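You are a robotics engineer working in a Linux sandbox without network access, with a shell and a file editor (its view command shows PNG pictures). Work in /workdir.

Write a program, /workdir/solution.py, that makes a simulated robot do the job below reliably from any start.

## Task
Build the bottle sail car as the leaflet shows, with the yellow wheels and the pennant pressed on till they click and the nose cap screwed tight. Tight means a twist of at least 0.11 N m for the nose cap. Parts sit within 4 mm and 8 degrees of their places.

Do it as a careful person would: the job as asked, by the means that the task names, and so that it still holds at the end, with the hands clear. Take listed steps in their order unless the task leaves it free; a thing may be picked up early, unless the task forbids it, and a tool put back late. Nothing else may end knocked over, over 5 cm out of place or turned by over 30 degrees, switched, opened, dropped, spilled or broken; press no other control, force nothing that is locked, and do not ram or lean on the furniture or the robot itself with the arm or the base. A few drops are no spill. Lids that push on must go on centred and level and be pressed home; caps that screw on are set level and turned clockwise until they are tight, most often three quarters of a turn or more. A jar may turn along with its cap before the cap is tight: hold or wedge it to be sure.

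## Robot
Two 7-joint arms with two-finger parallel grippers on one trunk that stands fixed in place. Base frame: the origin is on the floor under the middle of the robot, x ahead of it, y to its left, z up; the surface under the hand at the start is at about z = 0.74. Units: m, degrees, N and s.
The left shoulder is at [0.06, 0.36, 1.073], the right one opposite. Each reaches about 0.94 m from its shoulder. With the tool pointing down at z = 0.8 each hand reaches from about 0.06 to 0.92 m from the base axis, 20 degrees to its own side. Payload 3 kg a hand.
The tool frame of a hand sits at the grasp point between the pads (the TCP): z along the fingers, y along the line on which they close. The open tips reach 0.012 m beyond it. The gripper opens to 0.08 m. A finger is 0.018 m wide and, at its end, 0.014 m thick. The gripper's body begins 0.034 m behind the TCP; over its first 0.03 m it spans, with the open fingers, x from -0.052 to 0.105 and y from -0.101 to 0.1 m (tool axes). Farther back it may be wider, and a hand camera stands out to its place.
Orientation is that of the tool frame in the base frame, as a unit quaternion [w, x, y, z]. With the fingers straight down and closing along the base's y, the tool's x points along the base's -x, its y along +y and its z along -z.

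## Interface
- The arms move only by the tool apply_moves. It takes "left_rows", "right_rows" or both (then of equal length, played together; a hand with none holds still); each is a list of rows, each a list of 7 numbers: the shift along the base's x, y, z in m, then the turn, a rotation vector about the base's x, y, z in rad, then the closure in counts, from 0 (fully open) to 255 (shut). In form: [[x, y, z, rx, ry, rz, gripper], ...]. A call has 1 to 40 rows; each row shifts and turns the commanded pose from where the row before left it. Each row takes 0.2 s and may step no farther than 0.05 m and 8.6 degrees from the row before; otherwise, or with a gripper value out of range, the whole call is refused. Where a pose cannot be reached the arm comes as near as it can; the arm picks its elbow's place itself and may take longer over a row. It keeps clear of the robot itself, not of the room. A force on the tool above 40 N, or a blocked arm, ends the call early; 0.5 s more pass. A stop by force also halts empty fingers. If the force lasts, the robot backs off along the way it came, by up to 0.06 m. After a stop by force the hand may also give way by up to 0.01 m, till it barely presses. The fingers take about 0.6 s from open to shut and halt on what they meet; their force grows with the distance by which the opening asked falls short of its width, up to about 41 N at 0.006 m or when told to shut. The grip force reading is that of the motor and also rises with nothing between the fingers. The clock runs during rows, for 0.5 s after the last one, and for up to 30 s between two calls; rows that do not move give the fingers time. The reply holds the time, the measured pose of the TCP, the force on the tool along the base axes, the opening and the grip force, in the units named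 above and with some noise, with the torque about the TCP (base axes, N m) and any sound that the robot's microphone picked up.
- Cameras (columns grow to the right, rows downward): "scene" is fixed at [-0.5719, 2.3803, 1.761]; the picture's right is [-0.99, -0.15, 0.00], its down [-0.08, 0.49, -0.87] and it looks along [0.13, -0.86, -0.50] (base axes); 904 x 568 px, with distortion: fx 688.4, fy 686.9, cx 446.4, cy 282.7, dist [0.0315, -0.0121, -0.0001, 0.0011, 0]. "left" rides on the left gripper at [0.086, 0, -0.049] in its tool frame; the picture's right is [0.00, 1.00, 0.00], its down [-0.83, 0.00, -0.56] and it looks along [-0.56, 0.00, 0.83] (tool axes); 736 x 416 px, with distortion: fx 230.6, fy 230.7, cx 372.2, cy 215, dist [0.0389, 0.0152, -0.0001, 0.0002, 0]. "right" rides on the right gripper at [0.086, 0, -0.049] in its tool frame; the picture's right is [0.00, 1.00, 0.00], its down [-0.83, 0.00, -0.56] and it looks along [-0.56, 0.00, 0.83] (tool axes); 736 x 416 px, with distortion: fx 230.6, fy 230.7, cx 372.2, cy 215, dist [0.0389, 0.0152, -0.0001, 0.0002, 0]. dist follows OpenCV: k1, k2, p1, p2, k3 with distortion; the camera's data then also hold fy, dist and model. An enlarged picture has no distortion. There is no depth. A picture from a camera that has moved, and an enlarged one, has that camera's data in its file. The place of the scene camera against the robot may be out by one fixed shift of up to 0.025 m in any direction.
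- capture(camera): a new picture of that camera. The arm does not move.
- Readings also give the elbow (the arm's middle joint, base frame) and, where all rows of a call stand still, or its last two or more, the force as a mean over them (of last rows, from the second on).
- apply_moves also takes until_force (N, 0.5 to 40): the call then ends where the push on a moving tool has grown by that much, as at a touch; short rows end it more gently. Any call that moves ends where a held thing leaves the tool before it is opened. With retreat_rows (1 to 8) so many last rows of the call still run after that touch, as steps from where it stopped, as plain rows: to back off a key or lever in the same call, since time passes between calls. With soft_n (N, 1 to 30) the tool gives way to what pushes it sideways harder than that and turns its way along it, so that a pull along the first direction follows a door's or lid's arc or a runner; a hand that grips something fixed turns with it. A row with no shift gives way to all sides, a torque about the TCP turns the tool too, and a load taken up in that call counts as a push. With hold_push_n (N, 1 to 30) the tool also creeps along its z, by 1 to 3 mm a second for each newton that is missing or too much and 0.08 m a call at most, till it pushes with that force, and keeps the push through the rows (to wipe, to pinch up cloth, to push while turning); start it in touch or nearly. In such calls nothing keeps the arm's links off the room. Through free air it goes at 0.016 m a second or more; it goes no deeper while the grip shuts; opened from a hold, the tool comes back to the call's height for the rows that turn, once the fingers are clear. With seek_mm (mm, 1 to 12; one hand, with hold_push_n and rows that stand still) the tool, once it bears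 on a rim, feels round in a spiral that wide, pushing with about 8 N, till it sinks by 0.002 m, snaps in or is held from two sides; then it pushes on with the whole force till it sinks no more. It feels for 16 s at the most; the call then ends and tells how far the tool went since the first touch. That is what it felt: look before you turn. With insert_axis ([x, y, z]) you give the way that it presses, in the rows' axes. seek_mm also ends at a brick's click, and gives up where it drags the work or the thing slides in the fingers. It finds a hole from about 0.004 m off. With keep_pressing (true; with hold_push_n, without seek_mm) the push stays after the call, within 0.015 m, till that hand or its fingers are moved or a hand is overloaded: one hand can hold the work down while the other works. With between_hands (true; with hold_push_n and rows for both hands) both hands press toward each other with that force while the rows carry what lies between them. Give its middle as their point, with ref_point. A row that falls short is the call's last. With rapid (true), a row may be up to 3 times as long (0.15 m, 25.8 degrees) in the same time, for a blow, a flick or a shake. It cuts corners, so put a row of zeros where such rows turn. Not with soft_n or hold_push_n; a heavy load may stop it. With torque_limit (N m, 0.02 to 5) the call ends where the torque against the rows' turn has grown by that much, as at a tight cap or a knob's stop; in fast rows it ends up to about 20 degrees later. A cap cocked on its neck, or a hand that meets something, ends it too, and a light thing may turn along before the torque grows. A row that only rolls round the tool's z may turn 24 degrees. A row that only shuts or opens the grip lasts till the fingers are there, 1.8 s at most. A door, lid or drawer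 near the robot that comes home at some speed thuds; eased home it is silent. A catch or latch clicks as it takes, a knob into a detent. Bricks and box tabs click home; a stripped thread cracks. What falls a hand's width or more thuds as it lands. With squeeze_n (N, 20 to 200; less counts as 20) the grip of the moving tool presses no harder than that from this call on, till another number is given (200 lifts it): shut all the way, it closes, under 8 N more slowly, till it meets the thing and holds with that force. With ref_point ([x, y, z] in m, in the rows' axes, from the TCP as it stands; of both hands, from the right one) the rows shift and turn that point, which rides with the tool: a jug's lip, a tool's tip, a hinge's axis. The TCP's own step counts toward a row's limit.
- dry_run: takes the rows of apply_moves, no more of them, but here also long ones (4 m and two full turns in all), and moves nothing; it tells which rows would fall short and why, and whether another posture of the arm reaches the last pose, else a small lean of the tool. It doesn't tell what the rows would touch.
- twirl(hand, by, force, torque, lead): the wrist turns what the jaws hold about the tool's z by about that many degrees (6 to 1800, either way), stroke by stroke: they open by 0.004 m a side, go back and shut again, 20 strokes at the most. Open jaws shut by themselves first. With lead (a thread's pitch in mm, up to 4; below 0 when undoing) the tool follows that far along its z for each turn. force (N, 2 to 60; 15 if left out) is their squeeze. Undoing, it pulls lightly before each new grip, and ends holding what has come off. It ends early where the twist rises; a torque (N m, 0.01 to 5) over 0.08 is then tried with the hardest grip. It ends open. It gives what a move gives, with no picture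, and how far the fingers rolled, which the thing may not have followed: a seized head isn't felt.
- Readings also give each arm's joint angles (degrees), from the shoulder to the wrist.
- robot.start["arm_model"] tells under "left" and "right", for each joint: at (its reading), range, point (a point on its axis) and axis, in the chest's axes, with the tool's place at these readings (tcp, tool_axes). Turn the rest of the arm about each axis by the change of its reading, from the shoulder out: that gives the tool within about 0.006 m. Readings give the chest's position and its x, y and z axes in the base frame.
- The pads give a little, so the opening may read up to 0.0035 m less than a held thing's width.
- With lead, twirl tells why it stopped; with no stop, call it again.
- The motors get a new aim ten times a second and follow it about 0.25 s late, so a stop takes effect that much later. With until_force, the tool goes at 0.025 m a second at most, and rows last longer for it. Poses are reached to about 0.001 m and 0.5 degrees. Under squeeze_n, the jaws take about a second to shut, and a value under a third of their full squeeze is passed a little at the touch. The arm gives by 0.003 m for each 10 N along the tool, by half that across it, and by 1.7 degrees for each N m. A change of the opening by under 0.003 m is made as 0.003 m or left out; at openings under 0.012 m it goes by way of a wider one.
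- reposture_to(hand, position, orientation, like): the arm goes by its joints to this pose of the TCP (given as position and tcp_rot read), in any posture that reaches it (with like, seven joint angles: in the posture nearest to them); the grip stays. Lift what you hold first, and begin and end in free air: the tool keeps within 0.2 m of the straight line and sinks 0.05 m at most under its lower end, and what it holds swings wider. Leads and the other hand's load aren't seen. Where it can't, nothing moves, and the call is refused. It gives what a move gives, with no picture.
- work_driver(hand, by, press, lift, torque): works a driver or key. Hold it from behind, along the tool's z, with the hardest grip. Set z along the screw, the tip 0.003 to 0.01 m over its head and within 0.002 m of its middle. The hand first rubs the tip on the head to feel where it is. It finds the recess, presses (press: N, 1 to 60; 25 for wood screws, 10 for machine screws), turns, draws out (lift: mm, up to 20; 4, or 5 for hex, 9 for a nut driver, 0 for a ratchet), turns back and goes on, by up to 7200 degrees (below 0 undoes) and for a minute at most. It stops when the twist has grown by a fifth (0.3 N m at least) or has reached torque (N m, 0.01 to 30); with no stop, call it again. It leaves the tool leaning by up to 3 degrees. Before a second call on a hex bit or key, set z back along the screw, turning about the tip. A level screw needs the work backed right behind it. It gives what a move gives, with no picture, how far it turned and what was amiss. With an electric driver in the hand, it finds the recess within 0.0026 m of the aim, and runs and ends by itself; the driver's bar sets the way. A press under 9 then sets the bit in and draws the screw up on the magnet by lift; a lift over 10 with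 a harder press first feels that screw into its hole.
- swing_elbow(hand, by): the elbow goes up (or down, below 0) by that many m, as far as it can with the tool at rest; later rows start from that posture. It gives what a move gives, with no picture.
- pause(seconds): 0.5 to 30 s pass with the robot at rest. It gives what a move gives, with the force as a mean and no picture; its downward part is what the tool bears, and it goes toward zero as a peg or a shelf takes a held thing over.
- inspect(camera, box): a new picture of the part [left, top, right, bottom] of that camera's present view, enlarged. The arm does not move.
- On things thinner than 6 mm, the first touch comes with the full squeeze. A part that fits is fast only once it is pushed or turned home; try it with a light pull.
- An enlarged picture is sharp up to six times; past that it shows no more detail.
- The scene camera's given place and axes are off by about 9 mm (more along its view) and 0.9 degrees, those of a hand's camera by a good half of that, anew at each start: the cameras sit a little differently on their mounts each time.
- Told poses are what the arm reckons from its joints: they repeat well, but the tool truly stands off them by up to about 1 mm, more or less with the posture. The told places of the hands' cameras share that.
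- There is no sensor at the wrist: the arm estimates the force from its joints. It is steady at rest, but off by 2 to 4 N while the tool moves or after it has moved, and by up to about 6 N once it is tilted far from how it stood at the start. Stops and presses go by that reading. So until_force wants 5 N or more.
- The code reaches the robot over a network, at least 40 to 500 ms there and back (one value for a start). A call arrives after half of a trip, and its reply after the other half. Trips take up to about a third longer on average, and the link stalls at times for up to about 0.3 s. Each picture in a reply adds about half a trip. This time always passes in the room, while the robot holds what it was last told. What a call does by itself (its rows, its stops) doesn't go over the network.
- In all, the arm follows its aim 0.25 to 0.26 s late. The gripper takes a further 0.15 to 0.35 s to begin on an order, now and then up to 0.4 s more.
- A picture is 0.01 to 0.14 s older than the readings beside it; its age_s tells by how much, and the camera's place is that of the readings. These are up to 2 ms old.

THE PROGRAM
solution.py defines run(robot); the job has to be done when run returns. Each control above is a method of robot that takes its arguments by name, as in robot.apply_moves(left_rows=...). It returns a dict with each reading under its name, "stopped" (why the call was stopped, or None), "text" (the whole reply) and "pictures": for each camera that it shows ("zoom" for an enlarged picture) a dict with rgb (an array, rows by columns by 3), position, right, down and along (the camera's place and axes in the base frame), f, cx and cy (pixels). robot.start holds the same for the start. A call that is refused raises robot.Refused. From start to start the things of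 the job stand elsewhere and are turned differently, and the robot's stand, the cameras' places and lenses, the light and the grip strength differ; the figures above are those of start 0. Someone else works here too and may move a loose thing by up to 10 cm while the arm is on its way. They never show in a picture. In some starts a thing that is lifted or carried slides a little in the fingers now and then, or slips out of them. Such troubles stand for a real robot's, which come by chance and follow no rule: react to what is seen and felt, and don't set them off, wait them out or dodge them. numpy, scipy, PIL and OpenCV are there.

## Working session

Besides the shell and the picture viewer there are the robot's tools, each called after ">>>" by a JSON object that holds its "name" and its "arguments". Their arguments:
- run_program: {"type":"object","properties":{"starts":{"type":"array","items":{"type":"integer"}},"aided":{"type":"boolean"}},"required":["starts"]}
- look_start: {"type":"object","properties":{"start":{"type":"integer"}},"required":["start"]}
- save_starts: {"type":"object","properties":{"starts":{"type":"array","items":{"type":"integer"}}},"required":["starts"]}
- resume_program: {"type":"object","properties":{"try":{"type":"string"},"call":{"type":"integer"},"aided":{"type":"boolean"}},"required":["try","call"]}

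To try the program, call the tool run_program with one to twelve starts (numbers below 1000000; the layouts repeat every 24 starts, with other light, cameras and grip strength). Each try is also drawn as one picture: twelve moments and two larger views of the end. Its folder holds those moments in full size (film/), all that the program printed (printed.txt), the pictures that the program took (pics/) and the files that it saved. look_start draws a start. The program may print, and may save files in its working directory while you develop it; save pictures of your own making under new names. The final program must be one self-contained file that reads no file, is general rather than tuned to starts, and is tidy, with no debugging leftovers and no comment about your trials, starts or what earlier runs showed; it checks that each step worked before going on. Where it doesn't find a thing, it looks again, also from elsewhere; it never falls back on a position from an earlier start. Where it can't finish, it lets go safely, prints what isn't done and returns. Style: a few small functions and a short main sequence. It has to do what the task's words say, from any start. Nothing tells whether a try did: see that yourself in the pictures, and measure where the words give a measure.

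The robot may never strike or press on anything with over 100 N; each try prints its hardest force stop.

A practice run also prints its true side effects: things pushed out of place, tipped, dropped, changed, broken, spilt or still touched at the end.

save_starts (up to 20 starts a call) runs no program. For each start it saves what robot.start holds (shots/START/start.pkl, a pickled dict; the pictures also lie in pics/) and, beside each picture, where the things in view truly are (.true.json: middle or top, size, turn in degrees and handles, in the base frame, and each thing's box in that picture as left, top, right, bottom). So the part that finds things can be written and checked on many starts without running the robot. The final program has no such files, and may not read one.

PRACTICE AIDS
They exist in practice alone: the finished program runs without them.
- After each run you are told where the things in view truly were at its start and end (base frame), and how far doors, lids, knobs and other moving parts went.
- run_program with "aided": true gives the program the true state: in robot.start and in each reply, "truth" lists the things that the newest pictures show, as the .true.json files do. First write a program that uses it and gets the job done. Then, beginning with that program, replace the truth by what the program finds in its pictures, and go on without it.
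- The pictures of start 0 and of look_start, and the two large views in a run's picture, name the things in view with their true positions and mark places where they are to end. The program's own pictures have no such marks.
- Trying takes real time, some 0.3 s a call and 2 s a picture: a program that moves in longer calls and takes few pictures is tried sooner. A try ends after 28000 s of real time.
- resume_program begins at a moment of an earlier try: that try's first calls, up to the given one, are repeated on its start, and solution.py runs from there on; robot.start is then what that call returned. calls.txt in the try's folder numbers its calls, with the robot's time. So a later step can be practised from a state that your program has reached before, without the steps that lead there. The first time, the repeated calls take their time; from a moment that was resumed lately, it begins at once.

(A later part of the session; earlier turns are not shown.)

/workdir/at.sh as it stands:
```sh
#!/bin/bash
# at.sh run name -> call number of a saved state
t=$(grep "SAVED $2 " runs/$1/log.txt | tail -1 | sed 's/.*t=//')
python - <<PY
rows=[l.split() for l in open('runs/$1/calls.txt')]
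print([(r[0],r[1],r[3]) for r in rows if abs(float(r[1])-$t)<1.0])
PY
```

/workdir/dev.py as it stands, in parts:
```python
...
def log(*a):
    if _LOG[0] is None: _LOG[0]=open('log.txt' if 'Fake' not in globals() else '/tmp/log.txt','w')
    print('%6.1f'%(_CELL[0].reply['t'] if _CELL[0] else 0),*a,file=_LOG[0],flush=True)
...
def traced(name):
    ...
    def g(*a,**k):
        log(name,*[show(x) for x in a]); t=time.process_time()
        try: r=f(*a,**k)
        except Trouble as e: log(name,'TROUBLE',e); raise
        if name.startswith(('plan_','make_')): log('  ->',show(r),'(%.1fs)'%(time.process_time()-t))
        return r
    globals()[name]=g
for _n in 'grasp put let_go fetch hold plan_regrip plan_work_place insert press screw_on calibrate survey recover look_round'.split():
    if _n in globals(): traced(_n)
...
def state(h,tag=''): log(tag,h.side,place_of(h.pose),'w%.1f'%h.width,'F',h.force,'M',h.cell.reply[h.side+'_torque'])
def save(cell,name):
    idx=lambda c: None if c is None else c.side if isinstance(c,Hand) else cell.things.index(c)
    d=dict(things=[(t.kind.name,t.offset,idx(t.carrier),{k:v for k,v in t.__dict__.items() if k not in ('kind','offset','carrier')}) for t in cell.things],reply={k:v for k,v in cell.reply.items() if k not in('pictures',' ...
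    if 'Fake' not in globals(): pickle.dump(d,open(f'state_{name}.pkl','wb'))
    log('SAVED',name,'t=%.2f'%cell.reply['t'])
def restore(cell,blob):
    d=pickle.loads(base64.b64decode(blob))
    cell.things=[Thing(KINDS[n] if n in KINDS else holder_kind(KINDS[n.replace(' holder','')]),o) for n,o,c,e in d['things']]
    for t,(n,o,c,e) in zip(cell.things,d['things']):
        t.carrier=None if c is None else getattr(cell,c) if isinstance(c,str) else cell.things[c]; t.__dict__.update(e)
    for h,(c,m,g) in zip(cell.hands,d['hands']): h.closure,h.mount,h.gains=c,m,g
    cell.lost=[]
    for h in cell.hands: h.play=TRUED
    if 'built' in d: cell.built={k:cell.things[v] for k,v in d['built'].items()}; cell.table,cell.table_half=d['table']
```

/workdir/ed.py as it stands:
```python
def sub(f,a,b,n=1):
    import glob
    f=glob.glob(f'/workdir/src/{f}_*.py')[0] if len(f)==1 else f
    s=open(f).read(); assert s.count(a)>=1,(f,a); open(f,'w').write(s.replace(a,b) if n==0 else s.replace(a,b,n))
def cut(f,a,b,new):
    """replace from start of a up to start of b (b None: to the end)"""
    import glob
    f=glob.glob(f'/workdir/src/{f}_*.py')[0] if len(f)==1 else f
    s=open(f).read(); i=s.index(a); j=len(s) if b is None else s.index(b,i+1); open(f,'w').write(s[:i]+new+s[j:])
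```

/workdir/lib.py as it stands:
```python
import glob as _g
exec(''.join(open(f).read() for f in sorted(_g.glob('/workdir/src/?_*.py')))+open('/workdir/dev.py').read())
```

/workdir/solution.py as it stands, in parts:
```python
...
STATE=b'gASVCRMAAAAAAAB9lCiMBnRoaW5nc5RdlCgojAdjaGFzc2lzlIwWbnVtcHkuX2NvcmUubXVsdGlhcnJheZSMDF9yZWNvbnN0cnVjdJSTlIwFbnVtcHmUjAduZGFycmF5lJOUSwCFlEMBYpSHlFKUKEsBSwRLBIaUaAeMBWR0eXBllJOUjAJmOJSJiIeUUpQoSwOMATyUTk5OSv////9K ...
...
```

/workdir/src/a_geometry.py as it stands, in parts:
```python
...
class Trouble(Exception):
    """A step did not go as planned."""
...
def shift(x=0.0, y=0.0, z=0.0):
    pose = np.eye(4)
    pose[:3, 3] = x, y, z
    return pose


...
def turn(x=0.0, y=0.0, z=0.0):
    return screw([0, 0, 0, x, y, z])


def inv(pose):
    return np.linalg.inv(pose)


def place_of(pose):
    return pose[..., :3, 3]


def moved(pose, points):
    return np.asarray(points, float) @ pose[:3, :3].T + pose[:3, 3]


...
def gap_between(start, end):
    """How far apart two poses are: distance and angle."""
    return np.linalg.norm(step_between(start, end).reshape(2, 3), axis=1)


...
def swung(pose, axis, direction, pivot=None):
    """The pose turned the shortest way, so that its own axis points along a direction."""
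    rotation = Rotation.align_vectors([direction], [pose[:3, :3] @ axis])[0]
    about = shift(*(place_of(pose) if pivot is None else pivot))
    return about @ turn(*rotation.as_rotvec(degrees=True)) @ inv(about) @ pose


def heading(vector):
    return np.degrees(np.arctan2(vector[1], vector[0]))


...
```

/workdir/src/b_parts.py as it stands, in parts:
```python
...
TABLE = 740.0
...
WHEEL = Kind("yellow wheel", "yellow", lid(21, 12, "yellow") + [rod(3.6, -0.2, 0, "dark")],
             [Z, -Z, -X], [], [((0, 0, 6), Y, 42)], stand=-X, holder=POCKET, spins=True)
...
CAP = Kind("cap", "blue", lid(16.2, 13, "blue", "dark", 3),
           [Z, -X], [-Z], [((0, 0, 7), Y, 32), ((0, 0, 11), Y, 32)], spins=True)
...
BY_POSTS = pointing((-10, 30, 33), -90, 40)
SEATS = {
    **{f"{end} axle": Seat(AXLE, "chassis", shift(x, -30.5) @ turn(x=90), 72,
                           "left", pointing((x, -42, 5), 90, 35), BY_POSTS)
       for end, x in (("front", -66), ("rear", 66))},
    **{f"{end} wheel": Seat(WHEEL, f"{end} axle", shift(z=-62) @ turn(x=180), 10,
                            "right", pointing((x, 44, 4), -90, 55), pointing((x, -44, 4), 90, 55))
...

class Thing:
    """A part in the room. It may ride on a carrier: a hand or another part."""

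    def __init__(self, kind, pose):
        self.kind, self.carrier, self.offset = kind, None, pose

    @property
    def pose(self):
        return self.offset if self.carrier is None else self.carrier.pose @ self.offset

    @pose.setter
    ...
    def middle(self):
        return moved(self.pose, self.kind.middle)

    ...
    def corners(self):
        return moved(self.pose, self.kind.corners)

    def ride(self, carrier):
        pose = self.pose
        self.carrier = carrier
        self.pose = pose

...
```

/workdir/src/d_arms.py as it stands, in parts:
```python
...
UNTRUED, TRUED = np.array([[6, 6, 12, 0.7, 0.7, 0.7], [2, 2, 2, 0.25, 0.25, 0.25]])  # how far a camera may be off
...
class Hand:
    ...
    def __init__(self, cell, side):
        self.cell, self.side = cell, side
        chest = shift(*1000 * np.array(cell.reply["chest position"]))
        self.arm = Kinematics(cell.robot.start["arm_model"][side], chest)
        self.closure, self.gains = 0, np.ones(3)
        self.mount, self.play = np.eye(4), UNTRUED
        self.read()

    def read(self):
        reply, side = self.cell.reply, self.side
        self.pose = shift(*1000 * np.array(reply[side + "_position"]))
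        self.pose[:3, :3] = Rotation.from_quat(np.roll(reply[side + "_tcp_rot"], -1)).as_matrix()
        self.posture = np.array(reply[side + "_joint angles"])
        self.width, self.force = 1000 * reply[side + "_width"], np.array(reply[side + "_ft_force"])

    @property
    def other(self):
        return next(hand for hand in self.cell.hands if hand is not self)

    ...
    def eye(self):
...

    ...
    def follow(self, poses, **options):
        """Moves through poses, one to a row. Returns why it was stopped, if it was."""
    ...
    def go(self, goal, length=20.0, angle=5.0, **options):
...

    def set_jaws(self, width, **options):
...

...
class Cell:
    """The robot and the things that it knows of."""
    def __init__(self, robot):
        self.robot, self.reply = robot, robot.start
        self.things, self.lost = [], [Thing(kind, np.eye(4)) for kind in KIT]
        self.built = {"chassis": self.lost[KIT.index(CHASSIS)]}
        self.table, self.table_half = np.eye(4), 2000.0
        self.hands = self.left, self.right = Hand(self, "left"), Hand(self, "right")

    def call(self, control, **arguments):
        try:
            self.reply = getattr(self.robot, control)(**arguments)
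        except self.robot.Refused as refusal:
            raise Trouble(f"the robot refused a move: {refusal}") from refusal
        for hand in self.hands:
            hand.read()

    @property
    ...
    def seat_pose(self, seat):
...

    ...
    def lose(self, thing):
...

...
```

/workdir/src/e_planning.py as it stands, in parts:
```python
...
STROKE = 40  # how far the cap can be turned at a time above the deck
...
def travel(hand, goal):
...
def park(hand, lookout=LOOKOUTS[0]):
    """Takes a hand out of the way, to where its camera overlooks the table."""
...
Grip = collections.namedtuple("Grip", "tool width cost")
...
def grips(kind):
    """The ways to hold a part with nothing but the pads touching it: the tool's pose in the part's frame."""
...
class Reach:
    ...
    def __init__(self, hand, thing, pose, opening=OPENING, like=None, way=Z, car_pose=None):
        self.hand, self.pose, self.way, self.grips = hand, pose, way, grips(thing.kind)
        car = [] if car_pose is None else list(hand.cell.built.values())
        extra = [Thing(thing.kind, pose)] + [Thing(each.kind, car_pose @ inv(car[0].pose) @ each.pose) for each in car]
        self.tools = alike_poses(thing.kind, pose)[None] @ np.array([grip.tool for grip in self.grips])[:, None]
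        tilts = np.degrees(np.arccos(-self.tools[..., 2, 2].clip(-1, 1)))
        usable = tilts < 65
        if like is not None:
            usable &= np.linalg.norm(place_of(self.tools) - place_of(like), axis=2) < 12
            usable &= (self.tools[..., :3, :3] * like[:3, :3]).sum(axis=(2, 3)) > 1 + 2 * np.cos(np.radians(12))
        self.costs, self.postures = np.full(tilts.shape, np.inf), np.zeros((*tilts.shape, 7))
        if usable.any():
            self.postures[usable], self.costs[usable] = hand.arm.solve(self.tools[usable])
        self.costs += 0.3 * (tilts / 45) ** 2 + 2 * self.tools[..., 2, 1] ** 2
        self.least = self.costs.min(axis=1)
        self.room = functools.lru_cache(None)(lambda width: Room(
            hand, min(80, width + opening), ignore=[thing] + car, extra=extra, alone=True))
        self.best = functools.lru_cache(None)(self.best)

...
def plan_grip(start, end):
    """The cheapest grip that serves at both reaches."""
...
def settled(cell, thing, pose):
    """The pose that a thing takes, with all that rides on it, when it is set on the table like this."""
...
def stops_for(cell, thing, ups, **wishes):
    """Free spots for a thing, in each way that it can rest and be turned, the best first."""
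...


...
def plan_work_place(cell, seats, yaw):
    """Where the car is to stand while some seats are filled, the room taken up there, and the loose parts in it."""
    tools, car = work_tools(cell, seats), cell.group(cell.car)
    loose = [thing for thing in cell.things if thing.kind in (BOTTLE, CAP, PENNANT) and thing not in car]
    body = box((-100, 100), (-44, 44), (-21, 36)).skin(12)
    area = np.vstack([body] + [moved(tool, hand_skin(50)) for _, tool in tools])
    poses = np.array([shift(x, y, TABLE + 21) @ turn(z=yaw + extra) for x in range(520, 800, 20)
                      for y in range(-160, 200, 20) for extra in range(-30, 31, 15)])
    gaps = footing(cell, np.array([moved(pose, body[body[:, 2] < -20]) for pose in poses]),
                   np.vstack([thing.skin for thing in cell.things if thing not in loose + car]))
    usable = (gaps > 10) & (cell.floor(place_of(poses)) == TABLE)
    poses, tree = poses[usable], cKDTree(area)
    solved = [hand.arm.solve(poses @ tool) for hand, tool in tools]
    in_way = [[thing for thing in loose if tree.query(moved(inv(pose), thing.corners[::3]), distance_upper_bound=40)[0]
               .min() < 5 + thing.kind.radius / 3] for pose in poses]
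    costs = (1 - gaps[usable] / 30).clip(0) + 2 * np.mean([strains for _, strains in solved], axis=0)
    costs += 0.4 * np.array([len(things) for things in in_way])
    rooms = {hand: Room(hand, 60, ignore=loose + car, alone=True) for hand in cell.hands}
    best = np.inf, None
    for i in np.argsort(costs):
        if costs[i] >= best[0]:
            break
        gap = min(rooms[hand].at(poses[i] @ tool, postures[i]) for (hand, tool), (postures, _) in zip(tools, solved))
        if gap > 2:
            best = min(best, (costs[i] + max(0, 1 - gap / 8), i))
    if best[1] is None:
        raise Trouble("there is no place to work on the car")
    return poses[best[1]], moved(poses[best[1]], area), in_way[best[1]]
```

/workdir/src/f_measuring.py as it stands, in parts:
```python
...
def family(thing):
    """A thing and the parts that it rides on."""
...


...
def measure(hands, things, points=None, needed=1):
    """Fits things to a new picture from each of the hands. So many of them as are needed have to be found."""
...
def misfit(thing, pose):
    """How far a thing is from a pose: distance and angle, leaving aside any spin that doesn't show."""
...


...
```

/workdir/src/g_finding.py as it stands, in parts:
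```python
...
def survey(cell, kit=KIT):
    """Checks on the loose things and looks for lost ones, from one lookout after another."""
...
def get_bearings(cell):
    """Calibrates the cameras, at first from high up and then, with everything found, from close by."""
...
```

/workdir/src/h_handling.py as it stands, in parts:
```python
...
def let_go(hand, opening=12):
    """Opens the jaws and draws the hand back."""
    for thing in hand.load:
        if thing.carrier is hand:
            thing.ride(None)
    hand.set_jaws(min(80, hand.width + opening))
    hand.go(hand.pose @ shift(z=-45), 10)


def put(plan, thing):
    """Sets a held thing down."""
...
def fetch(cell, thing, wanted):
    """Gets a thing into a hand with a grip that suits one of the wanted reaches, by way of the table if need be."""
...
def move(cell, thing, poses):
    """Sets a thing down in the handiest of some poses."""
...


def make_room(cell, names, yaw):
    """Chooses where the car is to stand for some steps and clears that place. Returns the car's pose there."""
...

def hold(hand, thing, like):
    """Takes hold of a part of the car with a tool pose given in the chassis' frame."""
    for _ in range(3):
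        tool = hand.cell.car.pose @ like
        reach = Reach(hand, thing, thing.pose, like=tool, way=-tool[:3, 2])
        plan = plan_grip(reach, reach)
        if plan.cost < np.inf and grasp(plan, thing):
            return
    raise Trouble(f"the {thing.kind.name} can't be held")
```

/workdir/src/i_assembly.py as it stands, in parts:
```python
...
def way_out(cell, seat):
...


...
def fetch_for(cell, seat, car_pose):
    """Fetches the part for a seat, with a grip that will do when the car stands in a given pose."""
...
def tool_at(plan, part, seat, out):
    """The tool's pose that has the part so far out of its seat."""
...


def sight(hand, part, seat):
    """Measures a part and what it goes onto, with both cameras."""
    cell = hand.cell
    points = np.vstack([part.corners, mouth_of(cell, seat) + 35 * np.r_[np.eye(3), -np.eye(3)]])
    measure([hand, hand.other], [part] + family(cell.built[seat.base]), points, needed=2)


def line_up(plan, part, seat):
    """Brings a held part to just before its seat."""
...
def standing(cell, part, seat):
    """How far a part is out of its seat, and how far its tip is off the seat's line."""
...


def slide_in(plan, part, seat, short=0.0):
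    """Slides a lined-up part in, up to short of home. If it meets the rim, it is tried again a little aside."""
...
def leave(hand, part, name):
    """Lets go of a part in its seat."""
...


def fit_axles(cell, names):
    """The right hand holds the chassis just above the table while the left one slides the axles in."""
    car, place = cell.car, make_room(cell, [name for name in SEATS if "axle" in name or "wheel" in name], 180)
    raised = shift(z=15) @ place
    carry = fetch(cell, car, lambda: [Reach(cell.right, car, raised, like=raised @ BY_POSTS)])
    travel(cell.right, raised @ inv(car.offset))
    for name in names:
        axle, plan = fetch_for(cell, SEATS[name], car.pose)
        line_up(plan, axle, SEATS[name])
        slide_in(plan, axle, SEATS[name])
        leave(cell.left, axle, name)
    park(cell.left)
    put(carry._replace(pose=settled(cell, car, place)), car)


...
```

>>> {"name": "resume_program", "arguments": {"try": "015_start1", "call": 157}}

```text
start 1: the program crashed; ended at 465 s after 37 calls; force stops 0; side effects: car axle1 is still touched; picture: runs/020_start1/film.png
truly, at the start (base frame, m): car chassis middle [0.685, 0.002, 0.762], turned -112.0 degrees; wheel axle middle [0.688, 0.356, 0.77], turned -98.0 degrees; wheel axle middle [0.677, 0.282, 0.77], turned -98.0 degrees; body bottle middle [0.547, 0.1, 0.802], turned -83.0 degrees; sail mast middle [0.752, -0.371, 0.837], turned -87.0 degrees; striped sail middle [0.733, -0.253, 0.794], turned -87.0 degrees; tail fin middle [0.623, -0.356, 0.774], turned -87.0 degrees; cap wheel middle [0.81, 0.34, 0.77], turned -98.0 degrees; cap wheel middle [0.799, 0.266, 0.77], turned -98.0 degrees; nose cap middle [0.555, 0.021, 0.746], turned 124.0 degrees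; mast pennant middle [0.543, -0.118, 0.745], turned 3.0 degrees; sail car first parts board middle [0.73, 0.274, 0.756], turned -98.0 degrees; sail car second parts board middle [0.675, -0.295, 0.757], turned -87.0 degrees; leaflet middle [1.009, 0.022, 0.873], turned -84.0 degrees
truly, at the end (base frame, m): car chassis middle [0.638, -0.011, 0.762], turned 164.0 degrees; wheel axle middle [0.688, 0.355, 0.77], turned -98.0 degrees; wheel axle middle [0.729, 0.04, 0.753], turned 171.0 degrees; body bottle middle [0.635, 0.557, 0.802], turned -65.0 degrees; sail mast middle [0.754, -0.371, 0.836], turned -87.0 degrees; striped sail middle [0.733, -0.253, 0.794], turned -87.0 degrees; cap wheel middle [0.81, 0.339, 0.77], turned -98.0 degrees; cap wheel middle [0.82, 0.022, 0.761], turned 61.0 degrees; nose cap middle [0.544, 0.271, 0.746], turned 125.0 degrees; mast pennant middle [0.604, -0.264, 0.754], turned -110.0 degrees; leaflet middle [1.009, 0.022, 0.873], turned -84.0 degrees; sail car first parts board middle [0.73, 0.273, 0.756], turned -98.0 degrees; sail car second parts board middle [0.675, -0.295, 0.757], turned -87.0 degrees
Traceback (most recent call last):
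  File "solution.py", line 1606, in run
    wheel,plan=fetch_for(cell,seat,levelled(car))
               ~~~~~~~~~^^^^^^^^^^^^^^^^^^^^^^^^^
  File "solution.py", line 1421, in fetch_for
    return part, fetch(cell, part, lambda: [Reach(hand, part, pose, 10, like, way, car_pose) for hand in hands])
                 ~~~~~^^^^^^^^^^^^^^^^^^^^^^^^^^^^^^^^^^^^^^^^^^^^^^^^^^^^^^^^^^^^^^^^^^^^^^^^^^^^^^^^^^^^^^^^^^
  File "solution.py", line 1564, in g
    try: r=f(*a,**k)
           ~^^^^^^^^
  File "solution.py", line 1362, in fetch
    if grasp(plan, thing):
       ~~~~~^^^^^^^^^^^^^
  File "solution.py", line 1564, in g
    try: r=f(*a,**k)
           ~^^^^^^^^
  File "solution.py", line 1311, in grasp
    raise Trouble(f"the fingers met something at the {thing.kind.name}")
<run_path>.Trouble: the fingers met something at the yellow wheel
```

```bash
cd /workdir && cut -c1-220 runs/020_start1/log.txt | head -40; ./at.sh 015_start1 down; sed -n '1,3p' runs/020_start1/calls.txt; grep -c . runs/015_start1/calls.txt; head -3 runs/015_start1/calls.txt
```

```text
 386.8 survey 
 392.1   GONE chassis
 392.1   recognise#1 teal left [607.  24. 780.] -> ('chassis', array([637., -13., 762.]), [0.0, -0.0, 1.0], 163) 4.0s
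 392.1 fetch  yellow wheel 
 392.1 plan_regrip  yellow wheel  []
 392.1   -> plan(left c=4.72 w=42 at [802. 266. 771.] z[-0.2  0.  -1. ] x[-1.   0.1  0.2] -> [812.  17. 762.] z[ 0.2 -0.1 -1. ] x[ 0.9 -0.5  0.2]) (6.3s)
 392.1 grasp plan(left c=4.72 w=42 at [802. 266. 771.] z[-0.2  0.  -1. ] x[-1.   0.1  0.2] -> [812.  17. 762.] z[ 0.2 -0.1 -1. ] x[ 0.9 -0.5  0.2]) yellow wheel
 419.5   fit#2 (0.3s) yellow wheel 1.00 d=[-0.  -1.4  0.3 -0.1 -1.1 -0.3]
 423.7      l 6 {'until_force': 8} [801.8 263.9 771.9] w59.7 F [-1.1 -0.2  0.7] M [0.19, -0.03, 0.07]  
 425.9      l 1 {'squeeze_n': 200} [801.9 263.9 771.9] w41.0 F [-1.  -0.3  0.6] M [0.22, -0.03, 0.05]  
 427.7   fit#3 (0.3s) yellow wheel 0.63 d=[ 0.4 -1.1 -0.3  0.5  0.1  0.3]
 427.7 put plan(left c=4.72 w=42 at [802. 266. 771.] z[-0.2  0.  -1. ] x[-1.   0.1  0.2] -> [812.  17. 762.] z[ 0.2 -0.1 -1. ] x[ 0.9 -0.5  0.2]) yellow wheel
 436.9   fit#4 (0.4s) yellow wheel 0.61 d=[-0.4 -1.8 -0.2 -0.4 -0.2 -0.4]
 440.9      l 3 {'until_force': 7} [813.4  17.4 762.4] w41.0 F [ 0.8 -1.3  0.9] M [0.17, 0.1, 0.1]  
 440.9 let_go left
 444.2   fit#5 (0.3s) yellow wheel 1.00 d=[ 4.3  5.5 -0.3  0.4  0.5  0.6]
 453.0 grasp plan(right c=2.73 w=42 at [812.  25. 760.] z[ 0.7 -0.4 -0.6] x[ 0.6 -0.3  0.8] -> [561. -38. 763.] z[ 0.2  0.7 -0.6] x[0.2 0.6 0.8]) yellow wheel
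 460.7   fit#6 (0.4s) yellow wheel 0.80 d=[ 2.2  0.8  0.2 -0.1 -0.3  0.4]
 464.5      r 9 {'until_force': 8} [809.3  33.9 788.8] w59.7 F [1.2 0.3 0.6] M [0.07, -0.03, -0.09] stopped in row 3 (right hand): the force on the tool changed by as much as was asked; the commanded pose now lies on the
 464.5 grasp TROUBLE the fingers met something at the yellow wheel
 464.5 fetch TROUBLE the fingers met something at the yellow wheel
[('157', '389.7', 'apply_moves')]
1 3.7 s apply_moves
2 6.3 s apply_moves
3 11.1 s apply_moves
192
1 3.7 s apply_moves
2 6.3 s apply_moves
3 11.1 s apply_moves
```

```bash
cd /workdir && python - <<'E'
from ed import *
# arms
sub('d','''        self.width, self.force = 1000 * reply[side + "_width"], np.array(reply[side + "_ft_force"])
''','''        self.width = 1000 * reply[side + "_width"]
        self.force, self.torque = np.array(reply[side + "_ft_force"]), np.array(reply[side + "_torque"])
''')
sub('d','''        self.closure, self.gains = 0, np.ones(3)
''','''        self.closure, self.gains, self.way_back = 0, np.ones(3), None
''')
sub('d','''        self.table, self.table_half = np.eye(4), 2000.0
''','''        self.table, self.table_half, self.clicks = np.eye(4), 2000.0, 0
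''')
sub('d','''        for hand in self.hands:
            hand.read()
''','''        self.clicks += "click" in self.reply["text"]
        for hand in self.hands:
            hand.read()
''')
# planning: present grip, present place
sub('e','''        self.hand, self.pose, self.way, self.grips = hand, pose, way, grips(thing.kind)
''','''        self.hand, self.pose, self.way = hand, pose, way
        self.grips = [Grip(inv(thing.offset), round(hand.width), 0)] if thing.carrier is hand else grips(thing.kind)
''')
sub('e','''    poses = np.array([shift(x, y, TABLE + 21) @ turn(z=yaw + extra) for x in range(520, 800, 20)
                      for y in range(-160, 200, 20) for extra in range(-30, 31, 15)])
''','''    present = shift(*place_of(cell.car.pose)[:2], TABLE + 21) @ turn(z=heading(cell.car.pose[:3, 0]))
    poses = np.array([shift(x, y, TABLE + 21) @ turn(z=yaw + extra) for x in range(520, 800, 20)
                      for y in range(-160, 200, 20) for extra in range(-30, 31, 15)] + [present])
''')
sub('e','''    costs += 0.4 * np.array([len(things) for things in in_way])
''','''    costs += 0.4 * np.array([len(things) for things in in_way]) + 0.8 * (poses != present).any(axis=(1, 2))
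''')
sub('h','''def hold(hand''','''def station(cell, names, yaw):
    """Has the car stand where there is room for some steps."""
    pose = make_room(cell, names, yaw)
    if max(gap_between(swung(cell.car.pose, Z, Z), pose) / (25, 4)) > 1 or cell.car.pose[2, 2] < 0.9:
        move(cell, cell.car, [settled(cell, cell.car, pose)])


def hold(hand''')
sub('h','''    thing.ride(None)
    hand.set_jaws(min(80, hand.width + opening))''','''    thing.ride(None)
    hand.way_back = None
    hand.set_jaws(min(80, hand.width + opening))''')
sub('i','''    sight(hand, part, seat)
    hand.go(tool_at(plan, part, seat, seat.stroke + 4), 4, 2)
    sight(hand, part, seat)
''','''    hand.way_back = hand.pose
    sight(hand, part, seat)
    hand.go(tool_at(plan, part, seat, seat.stroke + 4), 4, 2)
    sight(hand, part, seat)
''')
cut('i','def fit_axles',None,'''def push(plan, part, seat, limit):
    """Pushes a lined-up part on, bit by bit, till it clicks or the force is at the limit. Tells the arms' give."""
    hand, cell = plan.hand, plan.hand.cell
    hand.follow([tool_at(plan, part, seat, seat.stroke + 2)] * 3)
    way, idle, clicks = way_out(cell, seat), hand.force, cell.clicks
    start, pushed = standing(cell, part, seat)[0], 0
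    while cell.clicks == clicks and (hand.force - idle) @ way < limit and pushed < seat.stroke + 4 + 0.6 * limit:
        pushed += 1.5
        hand.follow([shift(*-1.5 * way) @ hand.pose] * 3)
        log("push", pushed, "out %.1f off %.1f" % standing(cell, part, seat), "F %.1f" % ((hand.force - idle) @ way), hand.force - idle, hand.other.force)
    return pushed - start + standing(cell, part, seat)[0]


def press_on(plan, part, name):
    """Presses a part on till it clicks, and lets go of it."""
    hand, cell, seat = plan.hand, plan.hand.cell, SEATS[name]
    line_up(plan, part, seat)
    clicks, give = cell.clicks, push(plan, part, seat, 33)
    hand.follow([shift(*give * way_out(cell, seat)) @ hand.pose] * 3)
    state(hand, "eased")
    if cell.clicks == clicks:
        sight(hand, part, seat)
        raise Trouble(f"the {name} did not click")
    leave(hand, part, name)


def fit_axles(cell):
    """The right hand holds the chassis just above the table while the left one slides the axles in."""
    car, place = cell.car, make_room(cell, AXLES + WHEELS, 180)
    raised = shift(z=15) @ place
    carry = fetch(cell, car, lambda: [Reach(cell.right, car, raised, like=raised @ BY_POSTS)])
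    travel(cell.right, raised @ inv(car.offset))
    for name in [name for name in AXLES if name not in cell.built]:
        axle, plan = fetch_for(cell, SEATS[name], car.pose)
        line_up(plan, axle, SEATS[name])
        slide_in(plan, axle, SEATS[name])
        leave(cell.left, axle, name)
    park(cell.left)
    put(carry._replace(pose=settled(cell, car, place)), car)


def levelled(car):
    """The car's pose when it is tipped up level about its red wheels and clear of the table."""
    pose = swung(car.pose, Z, Z, moved(car.pose, (0, -30.5, -21)))
    return shift(z=TABLE + 23 - pose[2, 3]) @ pose


def fit_wheel(cell, name):
    """The left hand holds an axle level by its red wheel while the right one presses a yellow wheel on."""
    car, seat, holder = cell.car, SEATS[name], cell.left
    station(cell, WHEELS, 180)
    wheel, plan = fetch_for(cell, seat, levelled(car))
    park(plan.hand)
    hold(holder, cell.built[seat.base], seat.hold)
    car.ride(holder)
    holder.go(levelled(car) @ inv(car.offset), 3, 2)
    measure([holder], family(cell.built[seat.base]))
    press_on(plan, wheel, name)
    park(plan.hand)
    holder.go(shift(z=-2) @ holder.pose)
    let_go(holder)


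def screw_tight(hand, seat):
    """Turns the cap clockwise, stroke by stroke, till the hand that holds the bottle feels it tight."""
    cell, holder = hand.cell, hand.other
    axis, start, idle = cell.seat_pose(seat), hand.pose, holder.torque
    for stroke in range(30):
        for angle in np.linspace(0, STROKE, 9)[1:]:
            stop = hand.follow([axis @ turn(z=-5) @ inv(axis) @ hand.pose] * 3, torque_limit=0.2)
            twist = (idle - holder.torque) @ axis[:3, 2]
            log("screw", stroke, angle, "twist %.3f own %.3f" % (twist, hand.torque @ axis[:3, 2]), "F", hand.force @ axis[:3, 2], holder.force @ axis[:3, 2], moved(inv(axis), place_of(hand.pose)), stop or "")
            if twist > 0.18:
                return
        hand.set_jaws(40)
        hand.go(start, 20, 7)
        hand.set_jaws(0)
        hand.follow([shift(*-0.8 * axis[:3, 2]) @ hand.pose] * 2)
    raise Trouble("the cap does not come tight")


def fit_cap(cell, name):
    """The right hand holds the bottle while the left one screws the cap on."""
    seat = SEATS[name]
    station(cell, [name], -90)
    cap, plan = fetch_for(cell, seat, cell.car.pose)
    park(plan.hand)
    hold(cell.right, cell.built["bottle"], seat.hold)
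    axis = cell.seat_pose(seat)
    plan = plan._replace(end=axis @ turn(z=STROKE / 2) @ inv(axis) @ plan.end)
    line_up(plan, cap, seat)
    push(plan, cap, seat, 4)
    sight(plan.hand, cap, seat)
    log("cap stands", standing(cell, cap, seat))
    screw_tight(plan.hand, seat)
    leave(plan.hand, cap, name)
    let_go(cell.right)


def fit_from_above(cell, name):
    """Lowers a part into its seat while the other hand's camera watches."""
    seat = SEATS[name]
    if name == "bottle":
        station(cell, ["cap"], -90)
    part, plan = fetch_for(cell, seat, cell.car.pose)
    if name == "pennant":
        press_on(plan, part, name)
    else:
        line_up(plan, part, seat)
        slide_in(plan, part, seat)
        log("stands", standing(cell, part, seat), misfit(part, cell.seat_pose(seat)))
        leave(plan.hand, part, name)
''')
sub('b','''

class Thing:''','''AXLES, WHEELS = list(SEATS)[:2], list(SEATS)[2:4]


class Thing:''')
open('src/j_main.py','w').write('''

# ---------------------------------------------------------------- the job

def set_down(hand, thing):
    """Sets a held thing down as it is gripped, wherever there is room."""
    cell = hand.cell
    poses = [pose for _, pose in stops_for(cell, thing, thing.kind.stops, near=thing.middle[:2])]
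    if thing is cell.car:
        poses.insert(0, settled(cell, thing, thing.pose))
    for reach in (Reach(hand, thing, pose, 12) for pose in poses):
        if (plan := plan_grip(reach, reach)).cost < np.inf:
            return put(plan, thing)
    raise Trouble(f"there is no place for the {thing.kind.name}")


def empty_hands(cell):
    """Backs out of whatever was under way and leaves both hands empty."""
    for hand in sorted(cell.hands, key=lambda hand: cell.car in hand.load):
        thing = next((thing for thing in hand.load if thing.carrier is hand), None)
        if thing and hand.width < 1.5:
            thing.ride(None)
            cell.lose(thing)
        elif thing:
            if hand.way_back is not None:
                hand.go(hand.way_back, 3, 2)
            try:
                set_down(hand, thing)
            except Trouble:
                if hand.load:
                    hand.go(shift(z=TABLE - thing.corners[:, 2].min()) @ hand.pose, 5, until_force=6)
        if hand.closure:
            let_go(hand)
            hand.set_jaws(80)


def build(cell):
    """Fills the seats that are still empty, in the leaflet's order."""
    if any(hand.play is UNTRUED for hand in cell.hands) or not cell.ready:
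        get_bearings(cell)
        cell.ready = True
    for name in SEATS:
        if name not in cell.built:
            save(cell, name.replace(" ", "_"))
            survey(cell)
            if name in AXLES:
                fit_axles(cell)
            else:
                {WHEEL: fit_wheel, CAP: fit_cap}.get(SEATS[name].kind, fit_from_above)(cell, name)
    survey(cell)


def run(robot):
    cell = Cell(robot)
    resume(cell)
    for _ in range(4):
        try:
            return build(cell)
        except Trouble as trouble:
            print(f"{trouble}; trying again")
            log("TROUBLE", trouble)
            empty_hands(cell)
    print("Not done:", ", ".join(name for name in SEATS if name not in cell.built))
''')
sub('d','self.table, self.table_half, self.clicks = np.eye(4), 2000.0, 0','self.table, self.table_half, self.clicks, self.ready = np.eye(4), 2000.0, 0, False')
sub('dev.py','def restore(cell','''def resume(cell):
    if 'STATE' in globals(): restore(cell,STATE); cell.ready=True
def restore(cell''')
sub('dev.py',"'grasp put let_go","'station make_room line_up slide_in press_on empty_hands set_down grasp put let_go")
sub('dev.py',"if name.startswith(('plan_','make_'))","if name.startswith(('plan_'))")
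sub('dev.py',"built={k:idx(v) for k,v in cell.built.items()}","built={k:idx(v) for k,v in cell.built.items() if v in cell.things}")
E
cat fake.py t2.py
```

```text
# kinematic stand-in for the robot (dev only)
exec(open('/workdir/lib.py').read())
import truths
class Fake:
    class Refused(Exception): pass
    def __init__(s,n):
        s.start=pickle.load(open(f'/workdir/shots/{n}/start.pkl','rb')); s.r={k:v for k,v in s.start.items() if k!='arm_model'}; s.cell=None; s.calls=0
    def apply_moves(s,**k):
        s.calls+=1
        for h in s.cell.hands:
            rows=k.get(h.side+'_rows')
            if not rows: continue
            T,q=h.pose,h.posture; assert len(rows)<=40
            for r in rows:
                assert np.linalg.norm(r[:3])<=.05 and np.linalg.norm(r[3:6])<=np.radians(8.6),r
                T=stepped(T,np.array(r[:6])/np.repeat([1e-3,np.pi/180],3))
                q,st=h.arm.solve(T,q); q=q[0]
                if np.isinf(st[0]): print('   fake: near limit',h.side,q)
            s.r=dict(s.r); s.r['t']+=0.2*len(rows)+0.8
            s.r[h.side+'_position']=list(place_of(T)/1000); s.r[h.side+'_tcp_rot']=list(np.roll(Rotation.from_matrix(T[:3,:3]).as_quat(),1)); s.r[h.side+'_joint angles']=list(q)
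            w=80*(1-rows[-1][6]/255); s.r[h.side+'_width']=(max(w,getattr(h,'expect',0)) if rows[-1][6]==255 else w)/1000
        return s.r
exec(open('fake.py').read())
src=open('solution.py').read(); exec(src[src.index('\nSTATE=') if '\nSTATE=' in src else src.index('# world from truth'):])
import sys
r=Fake(1); _c0=Cell.__init__
def ci(s,robot): _c0(s,robot); robot.cell=s
Cell.__init__=ci
Hand.view=lambda s,*a: type('V',(),dict(camera=s.pose@LENS,told=s.pose@LENS))
fit=lambda d,*a,**k:[1]*len(d)
save=lambda *a:0
_rs=restore
def restore(cell,b):
    _rs(cell,b); d=pickle.loads(base64.b64decode(b))
    if 'reply' in d:
        r.r=cell.reply=d['reply']
        for h in cell.hands: h.read()
_sj=Hand.set_jaws
def sj(s,w,**k):
    if w==0: s.expect=s.opened-OPENING-1 if s.opened<80 else 63
    s.opened=w
    _sj(s,w,**k)
Hand.set_jaws=sj
t=time.time(); run(r); print(time.time()-t)
```

```bash
cd /workdir && ls && wc -l src/*.py
```

```text
at.sh
dev.py
devlib.py
e10.py
e11.py
e12.py
e4.py
e5.py
e6.py
e7.py
e8.py
e9.py
ed.py
fake.py
lib.py
meas.py
mk.py
mke.sh
mont.py
old
pics
rec.py
replay.py
runs
shots
solution.py
src
start0
sv.py
t1.py
t2.py
t3.py
t4.py
t5.py
t6.py
t7.py
t8.py
truths.py
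tw.py
  144 src/a_geometry.py
  161 src/b_parts.py
  219 src/c_vision.py
  193 src/d_arms.py
  327 src/e_planning.py
   65 src/f_measuring.py
  191 src/g_finding.py
  106 src/h_handling.py
  202 src/i_assembly.py
   63 src/j_main.py
 1671 total
```

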